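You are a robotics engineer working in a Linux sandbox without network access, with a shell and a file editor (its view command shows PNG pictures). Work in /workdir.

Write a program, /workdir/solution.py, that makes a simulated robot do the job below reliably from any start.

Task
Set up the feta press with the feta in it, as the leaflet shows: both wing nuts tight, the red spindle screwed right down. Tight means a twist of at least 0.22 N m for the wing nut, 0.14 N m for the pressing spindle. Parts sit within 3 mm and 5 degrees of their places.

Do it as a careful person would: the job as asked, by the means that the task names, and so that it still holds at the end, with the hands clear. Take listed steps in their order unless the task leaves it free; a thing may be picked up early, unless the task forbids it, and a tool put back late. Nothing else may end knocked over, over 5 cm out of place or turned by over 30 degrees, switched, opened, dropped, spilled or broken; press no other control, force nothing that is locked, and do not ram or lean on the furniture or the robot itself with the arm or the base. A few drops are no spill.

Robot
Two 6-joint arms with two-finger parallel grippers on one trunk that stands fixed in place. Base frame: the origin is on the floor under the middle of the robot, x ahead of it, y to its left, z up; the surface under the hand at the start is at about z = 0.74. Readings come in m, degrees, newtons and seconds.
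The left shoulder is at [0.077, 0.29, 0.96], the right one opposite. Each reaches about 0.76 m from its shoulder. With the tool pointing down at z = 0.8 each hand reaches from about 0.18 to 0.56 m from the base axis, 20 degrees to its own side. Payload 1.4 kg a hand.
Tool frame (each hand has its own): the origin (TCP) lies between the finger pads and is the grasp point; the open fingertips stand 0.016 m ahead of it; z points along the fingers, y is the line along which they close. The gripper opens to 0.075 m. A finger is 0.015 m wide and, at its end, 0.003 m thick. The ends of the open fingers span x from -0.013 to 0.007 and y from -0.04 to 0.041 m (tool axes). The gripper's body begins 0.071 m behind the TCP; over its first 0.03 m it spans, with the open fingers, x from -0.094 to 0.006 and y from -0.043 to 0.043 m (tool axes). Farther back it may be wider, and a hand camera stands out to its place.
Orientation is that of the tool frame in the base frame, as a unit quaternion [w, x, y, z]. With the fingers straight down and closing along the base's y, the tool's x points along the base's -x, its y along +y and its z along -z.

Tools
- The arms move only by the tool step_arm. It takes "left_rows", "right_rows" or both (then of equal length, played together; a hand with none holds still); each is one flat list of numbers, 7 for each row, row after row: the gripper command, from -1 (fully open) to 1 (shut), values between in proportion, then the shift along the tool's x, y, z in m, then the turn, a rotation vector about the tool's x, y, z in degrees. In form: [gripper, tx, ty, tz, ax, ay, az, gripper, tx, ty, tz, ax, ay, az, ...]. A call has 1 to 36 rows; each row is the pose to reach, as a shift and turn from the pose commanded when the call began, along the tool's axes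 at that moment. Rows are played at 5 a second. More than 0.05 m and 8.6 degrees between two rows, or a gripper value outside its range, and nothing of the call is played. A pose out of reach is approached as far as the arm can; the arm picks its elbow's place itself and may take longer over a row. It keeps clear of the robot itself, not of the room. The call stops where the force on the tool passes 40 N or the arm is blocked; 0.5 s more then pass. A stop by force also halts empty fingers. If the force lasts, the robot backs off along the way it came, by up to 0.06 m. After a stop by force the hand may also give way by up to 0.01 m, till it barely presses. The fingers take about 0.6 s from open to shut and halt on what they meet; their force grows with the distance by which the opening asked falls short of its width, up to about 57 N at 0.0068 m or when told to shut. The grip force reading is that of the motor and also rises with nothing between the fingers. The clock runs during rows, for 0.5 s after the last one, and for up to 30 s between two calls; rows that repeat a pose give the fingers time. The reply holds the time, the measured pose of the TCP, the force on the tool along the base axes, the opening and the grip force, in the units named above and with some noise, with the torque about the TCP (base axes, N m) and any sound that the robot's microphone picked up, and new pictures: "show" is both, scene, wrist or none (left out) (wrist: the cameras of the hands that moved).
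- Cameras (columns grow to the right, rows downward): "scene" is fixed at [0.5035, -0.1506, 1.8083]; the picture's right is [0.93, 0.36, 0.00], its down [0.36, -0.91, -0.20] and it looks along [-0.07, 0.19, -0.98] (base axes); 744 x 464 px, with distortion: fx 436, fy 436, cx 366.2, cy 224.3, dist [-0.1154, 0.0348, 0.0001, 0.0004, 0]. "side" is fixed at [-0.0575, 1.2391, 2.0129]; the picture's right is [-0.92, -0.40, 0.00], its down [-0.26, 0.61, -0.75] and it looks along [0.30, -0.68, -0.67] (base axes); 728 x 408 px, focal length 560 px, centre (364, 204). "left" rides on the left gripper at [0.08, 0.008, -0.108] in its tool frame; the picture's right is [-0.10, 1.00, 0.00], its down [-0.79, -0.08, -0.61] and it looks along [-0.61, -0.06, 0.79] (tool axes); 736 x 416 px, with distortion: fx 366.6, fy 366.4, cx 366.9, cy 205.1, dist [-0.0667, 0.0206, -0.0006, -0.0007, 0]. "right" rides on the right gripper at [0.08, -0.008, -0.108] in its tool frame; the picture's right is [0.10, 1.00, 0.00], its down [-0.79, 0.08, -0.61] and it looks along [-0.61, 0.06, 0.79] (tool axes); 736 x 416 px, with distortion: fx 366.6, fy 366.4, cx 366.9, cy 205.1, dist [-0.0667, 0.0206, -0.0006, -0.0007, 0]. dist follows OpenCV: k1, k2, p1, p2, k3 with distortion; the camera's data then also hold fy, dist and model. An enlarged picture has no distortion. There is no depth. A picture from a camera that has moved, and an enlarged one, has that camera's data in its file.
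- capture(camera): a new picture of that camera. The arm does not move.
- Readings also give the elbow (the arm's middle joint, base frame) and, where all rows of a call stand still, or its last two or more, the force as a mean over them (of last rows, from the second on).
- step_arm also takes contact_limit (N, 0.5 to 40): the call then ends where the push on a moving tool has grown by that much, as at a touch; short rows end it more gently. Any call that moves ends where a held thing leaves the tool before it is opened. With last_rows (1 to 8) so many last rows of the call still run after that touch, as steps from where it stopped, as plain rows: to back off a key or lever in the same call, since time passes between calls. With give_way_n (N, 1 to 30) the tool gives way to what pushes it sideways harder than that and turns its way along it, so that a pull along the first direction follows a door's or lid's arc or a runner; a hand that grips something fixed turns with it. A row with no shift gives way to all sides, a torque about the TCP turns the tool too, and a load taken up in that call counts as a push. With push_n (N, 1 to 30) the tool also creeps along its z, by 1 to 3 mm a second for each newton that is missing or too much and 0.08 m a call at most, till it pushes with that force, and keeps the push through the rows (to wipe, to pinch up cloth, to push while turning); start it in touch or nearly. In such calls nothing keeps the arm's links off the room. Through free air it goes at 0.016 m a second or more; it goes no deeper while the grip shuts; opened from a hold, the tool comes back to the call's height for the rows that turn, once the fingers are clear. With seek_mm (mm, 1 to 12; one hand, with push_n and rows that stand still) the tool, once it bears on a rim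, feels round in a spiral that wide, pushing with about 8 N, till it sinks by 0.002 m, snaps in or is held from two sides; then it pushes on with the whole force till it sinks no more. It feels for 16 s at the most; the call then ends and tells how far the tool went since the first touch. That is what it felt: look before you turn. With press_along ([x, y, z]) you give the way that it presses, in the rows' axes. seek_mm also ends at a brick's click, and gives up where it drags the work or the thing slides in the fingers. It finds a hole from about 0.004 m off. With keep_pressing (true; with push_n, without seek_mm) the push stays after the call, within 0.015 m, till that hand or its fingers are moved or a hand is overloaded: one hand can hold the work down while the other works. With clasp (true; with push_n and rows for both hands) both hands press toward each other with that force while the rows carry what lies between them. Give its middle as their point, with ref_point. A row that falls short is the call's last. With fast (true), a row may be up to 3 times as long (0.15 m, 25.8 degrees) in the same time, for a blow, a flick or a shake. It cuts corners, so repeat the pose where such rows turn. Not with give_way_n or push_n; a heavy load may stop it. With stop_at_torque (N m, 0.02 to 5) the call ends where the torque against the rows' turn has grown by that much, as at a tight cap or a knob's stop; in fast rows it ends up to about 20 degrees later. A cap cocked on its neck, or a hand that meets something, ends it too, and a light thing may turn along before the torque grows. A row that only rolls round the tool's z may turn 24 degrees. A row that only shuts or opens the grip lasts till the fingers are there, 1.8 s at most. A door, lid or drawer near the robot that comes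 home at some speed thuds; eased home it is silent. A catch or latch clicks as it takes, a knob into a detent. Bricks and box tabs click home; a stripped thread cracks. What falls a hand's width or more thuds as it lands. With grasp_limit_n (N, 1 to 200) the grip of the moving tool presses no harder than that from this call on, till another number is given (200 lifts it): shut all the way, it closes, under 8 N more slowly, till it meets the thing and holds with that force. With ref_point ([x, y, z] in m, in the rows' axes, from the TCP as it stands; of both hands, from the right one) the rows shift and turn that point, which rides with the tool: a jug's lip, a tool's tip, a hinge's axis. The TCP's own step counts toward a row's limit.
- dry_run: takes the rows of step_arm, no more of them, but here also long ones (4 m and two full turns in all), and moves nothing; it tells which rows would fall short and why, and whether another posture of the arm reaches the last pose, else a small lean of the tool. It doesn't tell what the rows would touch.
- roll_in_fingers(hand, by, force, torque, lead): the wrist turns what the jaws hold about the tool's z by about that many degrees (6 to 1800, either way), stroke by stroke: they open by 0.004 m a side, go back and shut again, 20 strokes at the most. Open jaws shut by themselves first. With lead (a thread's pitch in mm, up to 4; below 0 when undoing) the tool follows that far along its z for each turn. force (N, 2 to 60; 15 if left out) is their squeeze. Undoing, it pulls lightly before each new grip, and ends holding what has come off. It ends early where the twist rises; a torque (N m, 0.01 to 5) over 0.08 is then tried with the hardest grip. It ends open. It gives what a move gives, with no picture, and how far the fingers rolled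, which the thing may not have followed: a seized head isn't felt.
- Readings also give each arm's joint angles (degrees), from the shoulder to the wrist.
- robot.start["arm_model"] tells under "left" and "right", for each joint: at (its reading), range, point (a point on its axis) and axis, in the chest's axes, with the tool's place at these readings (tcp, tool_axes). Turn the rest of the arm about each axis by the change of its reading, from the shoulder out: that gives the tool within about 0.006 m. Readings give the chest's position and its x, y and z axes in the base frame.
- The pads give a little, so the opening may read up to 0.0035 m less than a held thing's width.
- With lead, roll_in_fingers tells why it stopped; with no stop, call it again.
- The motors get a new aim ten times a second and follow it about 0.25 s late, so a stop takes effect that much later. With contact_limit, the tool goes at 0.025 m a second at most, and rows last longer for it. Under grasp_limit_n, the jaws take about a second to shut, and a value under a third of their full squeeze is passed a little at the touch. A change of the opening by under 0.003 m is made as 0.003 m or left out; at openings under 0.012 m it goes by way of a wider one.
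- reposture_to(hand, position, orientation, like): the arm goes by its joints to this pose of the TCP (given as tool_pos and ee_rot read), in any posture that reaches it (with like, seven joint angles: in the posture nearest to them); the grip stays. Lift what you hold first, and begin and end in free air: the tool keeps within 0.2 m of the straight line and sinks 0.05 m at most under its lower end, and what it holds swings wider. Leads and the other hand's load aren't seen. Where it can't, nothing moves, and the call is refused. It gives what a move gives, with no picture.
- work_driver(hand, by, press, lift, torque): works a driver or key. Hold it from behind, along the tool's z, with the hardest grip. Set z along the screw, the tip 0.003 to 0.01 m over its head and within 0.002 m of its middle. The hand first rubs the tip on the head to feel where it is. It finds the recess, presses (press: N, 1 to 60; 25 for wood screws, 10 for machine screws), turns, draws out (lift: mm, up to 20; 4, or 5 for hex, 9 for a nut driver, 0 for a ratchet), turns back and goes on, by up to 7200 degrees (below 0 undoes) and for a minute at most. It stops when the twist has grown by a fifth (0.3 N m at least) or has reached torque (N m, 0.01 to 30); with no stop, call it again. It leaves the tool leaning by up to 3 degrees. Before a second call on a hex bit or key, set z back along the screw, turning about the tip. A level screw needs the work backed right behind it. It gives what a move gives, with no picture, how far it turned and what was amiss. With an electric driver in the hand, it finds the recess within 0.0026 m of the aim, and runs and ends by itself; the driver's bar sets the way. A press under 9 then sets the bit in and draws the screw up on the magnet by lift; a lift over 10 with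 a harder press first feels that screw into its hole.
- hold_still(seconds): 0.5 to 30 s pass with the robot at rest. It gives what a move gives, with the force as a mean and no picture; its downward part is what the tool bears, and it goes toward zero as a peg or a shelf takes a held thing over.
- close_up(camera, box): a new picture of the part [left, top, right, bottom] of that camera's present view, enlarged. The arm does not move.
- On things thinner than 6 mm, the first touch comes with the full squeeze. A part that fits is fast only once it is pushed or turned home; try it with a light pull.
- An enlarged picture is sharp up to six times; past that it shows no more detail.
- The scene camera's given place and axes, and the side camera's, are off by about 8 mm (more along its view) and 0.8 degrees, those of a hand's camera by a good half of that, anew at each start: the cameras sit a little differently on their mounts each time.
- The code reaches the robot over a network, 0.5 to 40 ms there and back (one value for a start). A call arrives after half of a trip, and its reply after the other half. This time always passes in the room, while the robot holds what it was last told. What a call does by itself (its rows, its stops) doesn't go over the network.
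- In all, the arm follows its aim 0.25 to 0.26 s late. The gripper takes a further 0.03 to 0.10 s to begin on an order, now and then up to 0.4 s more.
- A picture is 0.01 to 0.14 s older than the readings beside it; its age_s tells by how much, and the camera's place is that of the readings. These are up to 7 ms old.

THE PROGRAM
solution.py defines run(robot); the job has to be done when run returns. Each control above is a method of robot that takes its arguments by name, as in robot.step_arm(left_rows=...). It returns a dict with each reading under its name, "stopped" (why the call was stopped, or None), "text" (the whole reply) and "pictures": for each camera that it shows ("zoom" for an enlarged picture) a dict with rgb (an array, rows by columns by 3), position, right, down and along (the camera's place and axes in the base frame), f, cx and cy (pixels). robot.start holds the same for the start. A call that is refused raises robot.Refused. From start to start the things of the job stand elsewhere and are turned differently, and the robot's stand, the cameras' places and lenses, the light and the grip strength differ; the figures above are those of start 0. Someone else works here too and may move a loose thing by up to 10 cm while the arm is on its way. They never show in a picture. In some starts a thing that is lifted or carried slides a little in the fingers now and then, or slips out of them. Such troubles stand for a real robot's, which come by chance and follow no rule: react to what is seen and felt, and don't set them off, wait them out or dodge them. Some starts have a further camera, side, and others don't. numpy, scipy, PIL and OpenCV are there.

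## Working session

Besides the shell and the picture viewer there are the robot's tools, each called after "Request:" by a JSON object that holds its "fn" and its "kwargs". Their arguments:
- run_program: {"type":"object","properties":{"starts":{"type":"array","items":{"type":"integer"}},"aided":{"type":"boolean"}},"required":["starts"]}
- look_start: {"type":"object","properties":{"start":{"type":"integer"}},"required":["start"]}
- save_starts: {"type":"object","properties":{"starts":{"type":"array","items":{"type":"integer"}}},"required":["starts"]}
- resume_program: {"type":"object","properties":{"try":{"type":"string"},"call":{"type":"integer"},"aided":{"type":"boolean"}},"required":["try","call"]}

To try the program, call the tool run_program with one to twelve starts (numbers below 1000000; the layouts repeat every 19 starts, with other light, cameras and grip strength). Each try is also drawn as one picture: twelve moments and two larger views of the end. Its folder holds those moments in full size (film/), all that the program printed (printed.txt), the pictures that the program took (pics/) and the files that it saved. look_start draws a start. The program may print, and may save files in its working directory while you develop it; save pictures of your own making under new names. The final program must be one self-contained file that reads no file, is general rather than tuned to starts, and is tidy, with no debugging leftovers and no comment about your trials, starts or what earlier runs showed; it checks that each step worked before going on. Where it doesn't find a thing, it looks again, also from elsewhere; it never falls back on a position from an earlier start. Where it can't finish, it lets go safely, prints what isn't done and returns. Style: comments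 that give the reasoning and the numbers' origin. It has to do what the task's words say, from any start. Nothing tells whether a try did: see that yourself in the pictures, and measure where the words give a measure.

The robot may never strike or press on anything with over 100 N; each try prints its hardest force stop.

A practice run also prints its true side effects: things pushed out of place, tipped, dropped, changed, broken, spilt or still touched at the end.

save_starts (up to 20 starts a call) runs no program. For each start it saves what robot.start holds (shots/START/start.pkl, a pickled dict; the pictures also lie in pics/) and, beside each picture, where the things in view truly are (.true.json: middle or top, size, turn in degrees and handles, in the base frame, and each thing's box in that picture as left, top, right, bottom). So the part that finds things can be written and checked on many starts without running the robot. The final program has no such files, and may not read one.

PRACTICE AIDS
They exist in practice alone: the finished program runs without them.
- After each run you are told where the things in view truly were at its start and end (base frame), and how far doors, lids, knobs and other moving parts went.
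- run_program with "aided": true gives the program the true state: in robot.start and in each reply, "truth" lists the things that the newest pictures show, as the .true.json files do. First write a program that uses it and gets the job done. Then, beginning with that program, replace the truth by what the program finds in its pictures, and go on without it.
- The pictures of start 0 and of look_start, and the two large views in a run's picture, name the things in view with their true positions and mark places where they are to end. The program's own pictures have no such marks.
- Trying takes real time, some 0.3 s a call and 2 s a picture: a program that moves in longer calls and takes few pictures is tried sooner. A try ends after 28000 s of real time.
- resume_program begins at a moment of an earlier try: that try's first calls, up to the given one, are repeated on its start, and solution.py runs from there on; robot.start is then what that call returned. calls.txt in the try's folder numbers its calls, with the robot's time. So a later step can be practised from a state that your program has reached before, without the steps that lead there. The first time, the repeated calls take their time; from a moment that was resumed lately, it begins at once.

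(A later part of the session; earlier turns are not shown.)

```bash
cd /workdir; for d in runs/0[23]*; do n=$(grep -c . $d/log.txt 2>/dev/null); echo "$d $(tail -1 $d/log.txt 2>/dev/null | cut -c1-12): $(grep TROUBLE $d/log.txt 2>/dev/null | grep -v 'no way' | sed -e 's/  */ /g' -e 's/TROUBLE the //' | cut -c1-50 | tr '\n' ';')"; done; dev/lg 031_start31 848 880 | cut -c1-190
```

```text
runs/020_start15  175  255.8 : 
runs/020_start8  315  419.4 : 
runs/021_start8  372  500.6 : 
runs/022_start8  394  514.5 : 
runs/023_start8  495  690.6 : 
runs/024_start8  557  768.9 : 
runs/025_start8  386  516.1 : 
runs/026_start8  661 1050.2 : 
runs/027_start8  724 1139.7 : 
runs/028_start8  754 1205.5 : 
runs/029_start8  803 1297.9 : 
runs/030_start19   93  159.5 : 
runs/030_start20   80  153.5 :  52 112.6 tray lies otherwise than planned;
runs/030_start25  184  354.5 :  78 150.4 tray isn't where it was; 110 202.7 arm was stopped on its way; 123 227.2 arm was stopped on its way; 134 249.9 arm was stopped on its way; 147 274.9 arm was stopped on its way; 160 299.1 arm was stopped on its way; 171 321.6 arm was stopped on its way;
runs/030_start29  100  188.6 :  59 123.0 tray isn't in the fingers as it was;
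runs/030_start30   82  148.7 : 
runs/030_start33  106  188.9 :  62 127.7 tray has slipped;
runs/031_start19  236  443.8 :  205 318.1 feta has slipped;
runs/031_start25  403  726.5 :  59 122.5 fingers met something on their way to th; 381 574.1 nut lies otherwise than planned;
runs/031_start31  992 1508.6 :  115 190.5 base isn't where it was; 860 1298.6 spindle has slipped;
runs/031_start33  411  866.0 :  170 283.8 drain sits 6.6 mm aside, 8.8 mm high an; 261 412.5 place of the feta is out of reach;
 848 1287.5 step l 2 p [324.1 -67. 794.2] q [-66 65 57 69 28 75] w59.7 g0 F [1.5, -1.4, -1.2] M [0.04, 0.01, -0.04] 
 848 1287.5 steer miss [-0.2 0.2 0.7 0.2 -0.2 -0.2]
 849 1287.5 see spindle left f366 True [0.71 0.98 n219] [0.70 0.92 n219] d [-1.2 -0.9 0.1 0. 0.2 0.]
 850 1287.5 see spindle left f725 True [0.57 0.96 n218] d [-0. 0. 0.5 -0.1 0.1 -0.]
 851 1288.8 step l 2 p [324.8 -67. 791.3] q [-65 65 58 68 27 75] w59.7 g0 F [0.6, 0.7, -0.3] M [-0.03, 0.0, 0.05] 
 852 1289.7 step l 2 p [324.7 -66.8 790.5] q [-65 65 58 68 27 75] w59.7 g0 F [-0.2, 1.2, 0.7] M [0.0, 0.0, 0.0] 
 853 1290.7 step l 2 p [325.2 -66.6 789.] q [-65 66 57 68 27 75] w59.7 g0 F [-0.2, -0.7, -0.1] M [0.02, 0.01, -0.02] 
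 853 1290.7 steer miss [-0.3 -0.4 -0.7 0. 0.1 0.1]
 854 1292.2 step l 2 {'contact_limit': 5} p [331.3 -59.3 773.5] q [-64 66 59 65 27 76] w59.7 g0 F [-0.3, -0.3, -0.2] M [0.01, 0.04, 0.02] 
 855 1293.2 step l 2 p [331.2 -57.5 769.2] q [-64 66 61 63 27 76] w59.7 g0 F [0.6, -1.1, -0.3] M [-0.01, 0.01, 0.0] 
 856 1294.1 step l 2 p [334. -61.7 773.7] q [-64 66 60 64 28 76] w59.7 g0 F [-0.3, 1.1, -0.4] M [-0.01, 0.0, -0.02] 
 857 1295.1 step l 2 p [333.4 -61. 772.8] q [-64 67 59 65 27 76] w59.7 g0 F [-0.6, 1.8, 0.5] M [0.01, -0.02, 0.01] 
 858 1296.0 step l 2 p [331.6 -57.1 770.1] q [-64 66 61 64 28 76] w59.7 g0 F [0.6, -1.7, -0.3] M [0.02, 0.0, 0.01] 
 858 1296.0 steer miss [-1.1 2.8 -2.1 0.5 0. -0.1]
 859 1297.4 step l 1 {'grasp_limit_n': 30} p [331.7 -57. 770.3] q [-64 66 61 63 28 76] w46.9 g30 F [0.06, -0.51, -0.02] M [0.02, -0.02, 0.02] 
 860 1298.6 step l 2 p [333.2 -57.8 797.] q [-64 63 60 67 28 76] w33.1 g0 F [-0.4, 1.4, 0.4] M [0.01, 0.03, 0.03] STOP stopped in row 2 (left hand): the held thing left the tool; the command
 860 1298.6 !! take the spindle has slipped
 860 1298.6 !! start_thread the spindle has slipped
 860 1298.6 TROUBLE the spindle has slipped
 860 1298.6 >> recover 
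 860 1298.6 >> shed left
 860 1298.6 route rows 44 cpu 0.3
 861 1306.7 step l 36 p [327.3 -31.8 868.5] q [-34 37 89 51 -23 -83] w0.0 g36 F [1.7, -1.1, -0.7] M [0.03, -0.02, -0.01] 
 862 1308.9 step l 8 p [348.3 -27.5 829.3] q [-30 41 97 37 -30 -103] w0.0 g36 F [-0.5, 0.1, 0.1] M [0.04, -0.02, 0.01] 
 863 1311.0 step l 4 {'contact_limit': 4} p [347.8 -28.6 800.5] q [-30 44 98 32 -30 -103] w0.0 g36 F [1.1, -0.6, 0.9] M [0.0, -0.03, 0.01] STOP stopped in row 2 (left hand): touch; the comma
 864 1312.2 step l 1 p [348.1 -27.9 800.3] q [-30 44 98 32 -30 -103] w75.0 g0 F [0.18, -0.49, 0.4] M [0.18, -0.04, -0.01] 
 865 1313.2 step l 2 p [355.1 -14.1 837.] q [-28 40 97 39 -31 -100] w75.0 g0 F [-0.9, -2.6, -0.2] M [0.05, -0.06, 0.08] 
 865 1313.2 >> find_again spindle
 865 1313.2 >> take_stock spindle
 865 1313.2 route rows 30 cpu 0.1
 866 1319.8 step l 30 p [74.4 557.1 1015.8] q [80 5 92 82 0 0] w75.0 g0 F [-0.09, -1.08, -0.49] M [0.0, 0.0, -0.02] 
 879 1319.8 see green board scene f1649 True [0.84 0.96 n205] [0.86 0.96 n205] d [-0. 0.1 0.5 -0. 0. -0.]
 879 1319.8 see base scene f1649 True [0.78 0.99 n415] [0.79 0.97 n419] d [0.4 -0.7 0.1 -0.1 -0. 0.1]
 879 1319.8 see spindle scene f1649 True [0.74 0.97 n275] [0.75 0.97 n276] d [0.1 0.1 0. -0. 0. 0.]
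 879 1319.8 >> start_thread spindle 
 879 1319.8 leg spindle left grasp [0. 7.8 60.5] z [0.0, -0.87, -0.5] y [1.0, 0.0, 0.0] direct cpu 2.2
 879 1319.8 >> take left spindle 
 879 1319.8 route rows 35 cpu 0.0
 880 1332.3 step l 35 p [310.7 -76.6 838.9] q [-68 61 55 75 28 75] w75.0 g0 F [-0.7, 1.0, 1.6] M [0.03, -0.02, 0.0] 
```

```bash
cd /workdir; for d in runs/031*; do echo $d $(grep -o "real [0-9]* cpu [0-9]*" $d/printed.txt) $(ls $d/pics/*.png | wc -l) $(wc -l < $d/calls.txt); done; cut -c1-150 runs/031_start31/calls.txt | sed -n 600,612p; awk '{print $2}' runs/031_start31/calls.txt | sort | uniq -c | sort -rn | head -5; python3 - <<'E'
import os,glob
fs=sorted(glob.glob('/workdir/runs/031_start31/pics/*.png'))
import numpy as np
t=np.array([os.path.getmtime(f) for f in fs]); print(len(t),t[-1]-t[0]); 
E
dev/lg 031_start31 507 560 | cut -c1-170
```

```text
runs/031_start19 real 788 cpu 146 74 236
runs/031_start25 real 1285 cpu 255 123 403
runs/031_start31 real 2685 cpu 185 299 992
runs/031_start33 real 1607 cpu 415 116 411
600 894.0 s step_arm
601 894.0 s capture
602 894.5 s close_up
603 895.6 s step_arm
604 896.7 s step_arm
605 903.5 s step_arm
606 904.5 s step_arm
607 908.1 s step_arm
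608 908.1 s capture
609 908.7 s close_up
610 909.7 s step_arm
611 910.9 s step_arm
612 917.9 s step_arm
      3 8.8
      3 1320.0
      2 996.9
      2 992.7
      2 990.4
299 0.0
 507 726.7 see nut left f1107 True [0.77 1.00 n148] d [-0.1 -0.1 -0. -0.1 -0.1 0.3]
 507 726.7 leg nut left grasp [-3.1 0.1 17.6] z [0.25, 0.0, -0.97] y [-0.01, 1.0, -0.0] direct cpu 0.3
 507 726.7 >> hover left 
 507 726.7 route rows 36 cpu 0.1
 508 735.5 step l 36 p [377.8 120.1 929.] q [-27 25 85 64 11 -50] w16.0 g31 F [1.13, -0.73, -0.02] M [-0.02, 0.04, 0.02] 
 509 735.5 see bar left f366 True [0.83 0.82 n251] [0.83 0.82 n251] d [0.5 1.6 -0.4 -0.1 0.1 0.2]
 509 735.5 see mould left f366 True [0.82 0.79 n119] d [-0.3 -0.1 0.4 -0. 0. -0.1]
 509 735.5 see base left f366 True [0.75 0.89 n82] d [-0. -0. 0. -0. 0. -0.1]
 509 735.5 see nut left f366 True [0.82 0.88 n146] [0.83 0.88 n145] d [0.2 -0.1 -0.1 -0. 0.1 0.5]
 510 735.5 see nut left f1107 True [0.82 0.95 n147] d [-0. 0. 0. 0.1 -0. 0.1]
 510 735.5 route rows 5 cpu 0.0
 511 737.7 step l 5 p [443.1 127.1 927.1] q [-22 38 65 70 11 -46] w16.0 g31 F [-1.25, 0.78, -0.71] M [0.0, -0.01, -0.01] 
 512 738.7 step l 2 p [435.1 124.1 903.3] q [-23 38 71 65 11 -46] w16.0 g31 F [1.2, -0.6, 0.0] M [-0.01, 0.05, 0.0] 
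 513 739.8 step l 2 p [438.7 122.5 904.6] q [-23 38 71 64 11 -46] w16.0 g31 F [-2.5, -0.3, -0.9] M [-0.05, 0.02, 0.0] 
 514 740.8 step l 2 p [438.1 123.4 903.6] q [-23 38 71 64 10 -46] w16.0 g30 F [-1.0, 0.2, 0.2] M [0.03, -0.01, -0.01] 
 514 740.8 steer miss [-0.4 -0.3 -0.2 -0.1 -0.1 0.1]
 515 740.8 see bar left f366 True [0.82 0.98 n136] [0.82 0.98 n137] d [-0.2 -0.3 -0.7 -0.1 0.1 0.1]
 515 740.8 see tube left f366 False [0.85 0.41 n31] d [-0. -0. 0. -0. -0. 0.]
 515 740.8 see nut left f366 True [0.80 0.85 n146] [0.80 0.85 n145] d [-0.1 0. -0. 0.1 -0.1 -0.]
 516 740.8 see nut left f1107 True [0.80 0.86 n147] d [-0. 0. 0.1 0.1 0. -0.]
 517 742.3 step l 2 p [437.8 124.5 896.2] q [-23 38 72 63 10 -46] w16.0 g31 F [-2.3, 0.1, -0.3] M [0.0, 0.02, 0.02] 
 518 743.3 step l 2 p [439.6 124.7 895.] q [-22 39 72 63 10 -46] w16.0 g31 F [-1.5, 0.4, 0.7] M [0.04, 0.01, -0.02] 
 519 744.2 step l 2 p [437.6 124.3 893.1] q [-23 38 72 62 10 -46] w16.0 g31 F [0.9, -1.4, 0.4] M [0.01, 0.01, 0.02] 
 520 745.2 step l 2 p [438. 122. 893.8] q [-23 38 72 62 10 -46] w16.0 g31 F [0.9, -0.1, -0.8] M [0.0, 0.0, 0.0] 
 520 745.2 steer miss [-0.6 -1.7 -0.9 -0.1 0.1 -0.3]
 521 746.3 step l 2 {'contact_limit': 4} p [438. 122.3 889.8] q [-23 38 74 61 10 -46] w16.0 g31 F [-2.9, 0.9, -1.7] M [0.06, -0.01, -0.02] STOP stopped in row 1 (left han
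 522 752.3 step l 27 {'push_n': 3} p [442.8 125.6 888.1] q [-23 44 63 80 -14 110] w16.0 g31 F [0.8, -0.8, 6.0] M [-0.07, -0.03, 0.02] 
 523 753.3 step l 1 p [443.7 127.1 884.6] q [-23 45 64 79 -14 110] w59.9 g0 F [-0.15, 0.12, 1.15] M [-0.01, 0.0, 0.01] 
 523 753.3 ### stroke roll -46..110 lean 15 z 130.4 False
 524 754.4 step l 2 p [448.9 134.7 920.3] q [-22 45 55 88 -14 111] w59.9 g0 F [2.5, -0.7, 0.3] M [-0.01, 0.03, -0.02] 
 524 754.4 >> screw_down nut 
 524 754.4 route rows 28 cpu 0.0
 525 760.7 step l 28 p [461.8 110.8 970.2] q [-21 46 42 85 7 -61] w59.9 g0 F [-1.0, 0.35, -0.66] M [0.0, 0.02, -0.02] 
 526 760.7 see bar left f366 True [0.83 1.00 n79] [0.83 1.00 n79] d [-0.5 0.3 -0.5 -0. 0. 0.3]
 526 760.7 see nut left f366 True [0.76 0.72 n191] [0.76 0.72 n191] d [0.8 -0.1 -0.1 -0. 0.1 0.7]
 527 760.7 see nut left f1091 True [0.77 0.72 n191] d [-0.1 -0.1 0.5 0.2 -0.1 0.2]
 528 762.1 step l 1 {'grasp_limit_n': 200} p [461.9 110.8 970.8] q [-21 46 42 85 7 -61] w59.9 g0 F [-1.11, 0.68, -0.45] M [-0.04, -0.03, -0.02] 
 529 763.2 step l 3 p [436.3 123. 917.8] q [-21 42 60 77 7 -62] w59.9 g0 F [2.4, -0.8, 0.2] M [0.01, 0.01, 0.02] 
 530 764.2 step l 2 p [438.4 121.6 916.9] q [-21 42 60 77 7 -62] w59.9 g0 F [-1.4, 0.8, -0.5] M [0.0, 0.01, 0.0] 
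 530 764.2 steer miss [0.3 0.1 0.9 -0. -0.2 0.1]
 531 764.2 see bar left f366 True [0.75 0.95 n146] [0.75 0.96 n146] d [-0.1 0.3 -0.3 0.1 0. -0.3]
 531 764.2 see tube left f366 True [0.85 0.81 n54] d [0.5 -0.1 -0.1 -0. -0.1 -0.]
 531 764.2 see nut left f366 True [0.70 0.68 n226] [0.70 0.70 n226] d [0. -0. -0.1 0. -0.1 -0.2]
 532 764.2 see nut left f1094 True [0.72 0.67 n226] d [-0.1 -0.1 0.2 0.1 0. 0.2]
 533 765.8 step l 2 p [439. 120.9 910.1] q [-21 43 61 75 7 -62] w59.9 g0 F [0.8, -0.7, 1.0] M [0.01, 0.01, -0.01] 
 534 766.8 step l 2 p [440.3 121.4 910.4] q [-21 43 61 75 7 -62] w59.9 g0 F [1.0, 0.7, -0.2] M [0.02, 0.02, -0.01] 
 535 767.8 step l 2 p [437.4 122.3 908.1] q [-21 43 62 75 7 -62] w59.9 g0 F [1.2, -1.1, -0.3] M [0.01, -0.01, -0.02] 
 536 768.7 step l 2 p [438.5 122.1 910.7] q [-21 43 61 75 7 -62] w59.9 g0 F [1.0, 0.3, 0.1] M [-0.01, 0.02, 0.0] 
 536 768.7 steer miss [0.1 0.5 -0.5 0. 0.1 -0.2]
 537 770.3 step l 2 {'contact_limit': 5} p [439.5 123.6 894.4] q [-21 43 64 72 7 -62] w59.9 g0 F [0.2, -0.5, 1.3] M [0.02, 0.02, -0.01] 
 538 771.2 step l 2 p [440.1 123.2 892.6] q [-21 43 65 71 7 -62] w59.9 g0 F [-1.0, 0.0, 0.1] M [-0.01, 0.01, 0.01] 
 538 771.2 steer miss [-0.2 -0.3 1.2 -0. -0.1 -0.2]
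 539 772.4 step l 1 {'grasp_limit_n': 60} p [440.3 123.4 890.3] q [-21 43 65 71 7 -62] w15.6 g52 F [-0.64, 0.3, 0.52] M [-0.09, -0.13, -0.02] 
 540 779.2 step l 31 {'stop_at_torque': 0.33, 'push_n': 3} p [442.3 125.9 888.8] q [-25 40 70 75 -8 113] w15.0 g52 F [0.1, 0.1, 1.9] M [0.0, 0.13, -0.01] 
 541 780.3 step l 1 p [442.9 126.1 888.6] q [-25 41 70 75 -8 114] w59.3 g0 F [-0.58, 0.07, 0.56] M [-0.02, 0.0, 0.03] 
 541 780.3 ### stroke roll -62..114 lean 8 z 129.6 False
 542 783.9 step l 15 {'fast': True} p [439.8 123.1 887.7] q [-21 43 65 71 7 -62] w59.3 g0 F [1.9, -0.6, 0.0] M [-0.02, 0.03, -0.01] 
 543 783.9 see bar left f366 True [0.81 0.87 n180] [0.80 0.87 n180] d [0.4 0. -0.8 -0.1 -0.1 -0.]
 543 783.9 see tube left f366 True [0.85 0.90 n61] d [0.4 0. -0. 0. -0.1 0.]
 543 783.9 see nut left f366 True [0.72 0.68 n204] [0.72 0.66 n204] d [0.2 -0. 1. -0. 0.1 8.8]
 544 783.9 see nut left f1067 True [0.72 0.65 n204] d [-0. -0.1 0.1 0.1 -0. 0.2]
 545 785.7 step l 3 p [442.1 123.4 892.3] q [-20 43 65 73 7 -71] w59.3 g0 F [0.6, 0.2, -0.1] M [0.02, 0.0, 0.0] 
 546 786.6 step l 2 p [438. 124.7 889.4] q [-21 43 66 72 8 -72] w59.3 g0 F [1.6, -1.5, -0.2] M [-0.01, 0.03, -0.01] 
 547 787.6 step l 2 p [441.4 123.5 891.2] q [-20 43 66 72 8 -71] w59.3 g0 F [0.5, 0.4, -0.3] M [0.02, 0.03, 0.01] 
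 547 787.6 steer miss [0.7 0.1 0.4 0. -0.3 0.2]
 548 788.8 step l 1 {'grasp_limit_n': 60} p [440.9 124.2 892.6] q [-20 43 66 72 8 -71] w15.6 g52 F [0.2, -0.35, 1.93] M [0.06, 0.07, -0.06] 
 549 796.0 step l 33 {'stop_at_torque': 0.33, 'push_n': 3} p [441.8 125.2 891.5] q [-25 41 68 76 -7 115] w15.4 g52 F [-0.2, 0.4, 3.1] M [-0.06, -0.05, 0.02] 
 550 796.9 step l 1 p [443.1 124.3 891.] q [-25 41 69 76 -8 116] w59.9 g0 F [-0.53, 0.09, 0.59] M [0.02, -0.01, 0.04] 
 550 796.9 ### stroke roll -71..116 lean 8 z 129.4 False
 551 800.5 step l 15 {'fast': True} p [441.9 121.8 888.] q [-21 44 65 70 7 -60] w59.9 g0 F [-0.3, 0.5, 0.4] M [0.0, -0.01, -0.01] 
 552 800.5 see bar left f366 True [0.81 0.88 n162] [0.81 0.95 n162] d [0.2 0.3 -0.9 -0. -0. 0.]
 552 800.5 see tube left f366 True [0.85 0.88 n58] d [0.2 0.1 -0. 0. -0.1 -0.]
 552 800.5 see nut left f366 True [0.70 0.70 n211] [0.70 0.70 n211] d [0.1 -0.1 0.4 0.1 0. 4.7]
 553 800.5 see nut left f1058 True [0.71 0.65 n211] d [-0.1 -0.1 0.1 0. -0. 0.1]
 554 802.2 step l 2 p [440.1 123.8 889.7] q [-20 43 66 71 7 -64] w59.9 g0 F [2.0, -1.1, -0.4] M [0.02, -0.01, -0.02] 
 554 802.2 steer miss [-0.7 0.2 -0.3 0. -0. -0.3]
 555 803.3 step l 1 {'grasp_limit_n': 60} p [440.5 123.8 889.9] q [-20 43 65 71 7 -65] w15.6 g52 F [-0.02, -0.28, -0.3] M [-0.04, -0.11, -0.07] 
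 556 810.1 step l 31 {'stop_at_torque': 0.33, 'push_n': 3} p [441.7 125.7 888.2] q [-25 41 69 74 -8 110] w15.0 g52 F [-1.2, -0.1, 2.3] M [-0.02, 0.13, 0.03] 
 557 811.3 step l 1 p [441.3 127.1 886.4] q [-25 41 70 74 -8 110] w59.7 g0 F [0.14, 0.07, 0.44] M [0.02, 0.0, 0.02] 
 557 811.3 ### stroke roll -65..110 lean 8 z 128.1 False
 558 814.9 step l 15 {'fast': True} p [442.3 123. 889.4] q [-20 43 65 71 7 -65] w59.7 g0 F [-0.3, 1.3, 0.3] M [0.02, -0.04, -0.02] 
 559 814.9 see bar left f366 True [0.80 0.85 n183] [0.79 0.85 n183] d [-0.3 0.5 -0.5 -0.1 -0. -0.1]
 559 814.9 see tube left f366 True [0.85 0.90 n62] d [0.2 -0.1 -0. -0. -0.1 -0.]
 559 814.9 see nut left f366 True [0.70 0.64 n201] [0.71 0.64 n201] d [0.1 -0. 1.1 0. 0. 9.5]
 560 814.9 see nut left f1071 True [0.72 0.66 n201] d [-0. -0.1 0.1 0.1 -0. 0.1]
```

```bash
cd /workdir; dev/lg 030_start33 52 64 | cut -c1-200; echo; dev/lg 030_start29 50 60 | cut -c1-200; grep -n "left the tool\|thud\|sound" runs/0*/log.txt | cut -c1-330 | head -20
```

```text
 52 116.0 see drain left f366 True [0.83 1.00 n637] d [0.2 -0.4 0.8 0.3 -0.1 -0.3]
 52 116.0 see tray left f366 True [0.74 0.95 n516] [0.76 0.95 n506] d [0.3 -3.2 -0.1 -0. 0.2 -0.2]
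 53 118.0 step l 3 p [556.8 266.3 799.4] q [-3 62 51 64 16 -81] w46.7 g0 F [-3.0, -0.1, 0.4] M [0.03, -0.04, 0.0] 
 54 118.9 step l 2 p [554.1 265.1 798.4] q [-3 62 51 64 16 -81] w26.7 g0 F [-1.3, -0.2, -1.0] M [0.01, -0.03, -0.02] 
 54 118.9 steer miss [0.7 0.2 0.6 -0.2 0. 0.1]
 55 118.9 see tray left f366 True [0.71 0.98 n542] [0.71 0.98 n542] d [-0.6 0.8 -0.5 -0. -0. 0.1]
 56 120.8 step l 2 p [552.1 265.9 791.3] q [-3 61 54 63 16 -81] w15.8 g0 F [-0.6, -0.7, -1.3] M [0.0, -0.03, 0.01] 
 57 121.7 step l 2 p [552.8 266.5 791.9] q [-3 61 53 63 16 -81] w15.8 g0 F [0.3, -0.3, -1.5] M [-0.01, 0.01, 0.06] 
 57 121.7 steer miss [-0.6 -0. -1. 0.1 0.1 -0.1]
 58 123.2 step l 2 {'contact_limit': 5} p [554.5 271.4 776.3] q [-2 62 55 60 16 -80] w15.8 g0 F [-2.6, -0.3, 0.4] M [0.0, -0.02, -0.01] 
 59 124.2 step l 2 p [555.4 271.7 773.5] q [-2 63 54 60 15 -80] w15.8 g0 F [-2.5, 0.7, -0.3] M [0.02, -0.01, -0.03] 
 60 125.1 step l 2 p [554.6 271.3 773.4] q [-3 63 55 59 15 -80] w15.8 g0 F [-2.3, 0.0, -0.3] M [-0.01, -0.02, 0.04] 
 60 125.1 steer miss [0.2 -0.3 -0.2 -0.1 -0.1 -0.]
 61 126.6 step l 1 {'grasp_limit_n': 30} p [554.8 271.5 773.4] q [-3 63 55 59 16 -80] w2.5 g31 F [0.37, 0.0, 1.88] M [-0.09, 0.05, -0.04] 
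 62 127.7 step l 2 p [553. 271.7 797.] q [-2 61 52 64 16 -80] w0.0 g39 F [2.1, 0.3, -0.2] M [0.02, 0.01, -0.03] STOP stopped in row 2 (left hand): the held thing left the tool; the commanded pose is n
 62 127.7 !! take the tray has slipped
 62 127.7 !! stack the tray has slipped
 62 127.7 TROUBLE the tray has slipped
 62 127.7 >> recover 
 62 127.7 >> shed left
 63 128.9 step l 1 p [552.8 271.4 796.7] q [-2 61 52 64 15 -80] w74.7 g0 F [-0.1, -0.01, -0.38] M [-0.01, -0.01, 0.0] 
 64 129.8 step l 2 p [550.4 262.9 833.3] q [-4 60 47 71 15 -81] w74.7 g0 F [1.8, 0.1, 0.3] M [0.0, -0.01, 0.01] 
 64 129.8 >> find_again tray
 64 129.8 >> take_stock tray
 64 129.8 route rows 28 cpu 0.1

 50 113.6 see drain left f366 True [0.79 0.99 n701] d [-5.5 5.7 -3.8 0.1 0.1 -0.]
 50 113.6 see tray left f366 True [0.64 1.00 n322] [0.65 1.00 n293] d [-1.1 3.4 0.8 0.4 -0.2 1.1]
 51 115.2 step l 3 p [530.2 286.9 796.2] q [-2 48 77 53 -15 99] w16.9 g0 F [0.6, -0.4, 0.3] M [0.0, 0.01, 0.02] 
 52 116.2 step l 2 p [530.7 288.2 797.5] q [-2 48 77 53 -14 98] w16.9 g0 F [-1.6, -0.5, -0.5] M [0.01, 0.0, -0.02] 
 52 116.2 steer miss [0.3 0.1 -0.3 0. 0.1 0.2]
 53 116.2 see tray left f366 True [0.60 0.86 n457] [0.61 0.85 n458] d [-1.3 -2.6 -1.4 0.6 0.3 -1.]
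 54 117.5 step l 2 p [530. 286.1 793.4] q [-3 49 77 53 -14 99] w16.9 g0 F [-1.4, -0.5, 0.1] M [0.0, -0.01, 0.01] 
 54 117.5 steer miss [-0.1 0.2 0.3 -0.1 0.2 0.4]
 55 119.2 step l 2 {'contact_limit': 5} p [529. 280.9 773.9] q [-4 50 79 49 -14 99] w16.9 g0 F [1.9, -0.4, 2.6] M [-0.05, -0.1, 0.0] 
 56 120.2 step l 2 p [529.6 281.1 774.1] q [-4 50 79 49 -14 98] w16.9 g0 F [-1.1, 0.0, 0.4] M [0.03, 0.01, 0.0] 
 56 120.2 steer miss [0.4 0.4 0.3 0.1 -0.2 -0.]
 57 122.0 step l 1 {'grasp_limit_n': 30} p [530.3 281.2 774.2] q [-4 50 78 49 -14 98] w2.5 g31 F [0.17, 0.35, 1.72] M [-0.08, 0.07, 0.01] 
 58 123.0 step l 2 p [528.3 281.4 797.2] q [-4 48 77 53 -13 98] w2.5 g31 F [0.1, -0.4, -2.1] M [0.04, 0.02, 0.01] 
 59 123.0 see mould left f366 True [0.85 1.00 n185] d [-0.3 0.3 0.8 -0.3 0.1 -0.2]
 59 123.0 see tray left f366 False [0.55 0.78 n372] [0.57 0.78 n375] d [0. -0. -0. 0. -0. -0.]
 59 123.0 !! take the tray isn't in the fingers as it was
 59 123.0 !! stack the tray isn't in the fingers as it was
 59 123.0 TROUBLE the tray isn't in the fingers as it was
 59 123.0 >> recover 
 59 123.0 >> shed left
 59 123.0 route rows 18 cpu 0.0
 60 128.6 step l 18 p [523.8 39.1 825.6] q [-31 60 49 54 5 -19] w2.5 g30 F [-0.62, 0.06, -0.93] M [-0.06, 0.02, 0.0] 
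runs/030_start33/log.txt:99:  62  127.7   step l 2  p [553.  271.7 797. ] q [ -2  61  52  64  16 -80] w0.0 g39 F [2.1, 0.3, -0.2] M [0.02, 0.01, -0.03] STOP stopped in row 2 (left hand): the held thing left the tool; the commanded pose is now the measured one
runs/031_start19/log.txt:345: 205  318.1   step r 2  p [371.  137.4 876.1] q [ 57  58  43  64 -23  56] w33.8 g0 F [0.3, 2.1, -0.4] M [-0.03, 0.03, -0.02] STOP stopped in row 2 (right hand): the held thing left the tool; the commanded pose is now the measured one
runs/031_start31/log.txt:1467: 860 1298.6   step l 2  p [333.2 -57.8 797. ] q [-64  63  60  67  28  76] w33.1 g0 F [-0.4, 1.4, 0.4] M [0.01, 0.03, 0.03] STOP stopped in row 2 (left hand): the held thing left the tool; the commanded pose is now the measured one
```

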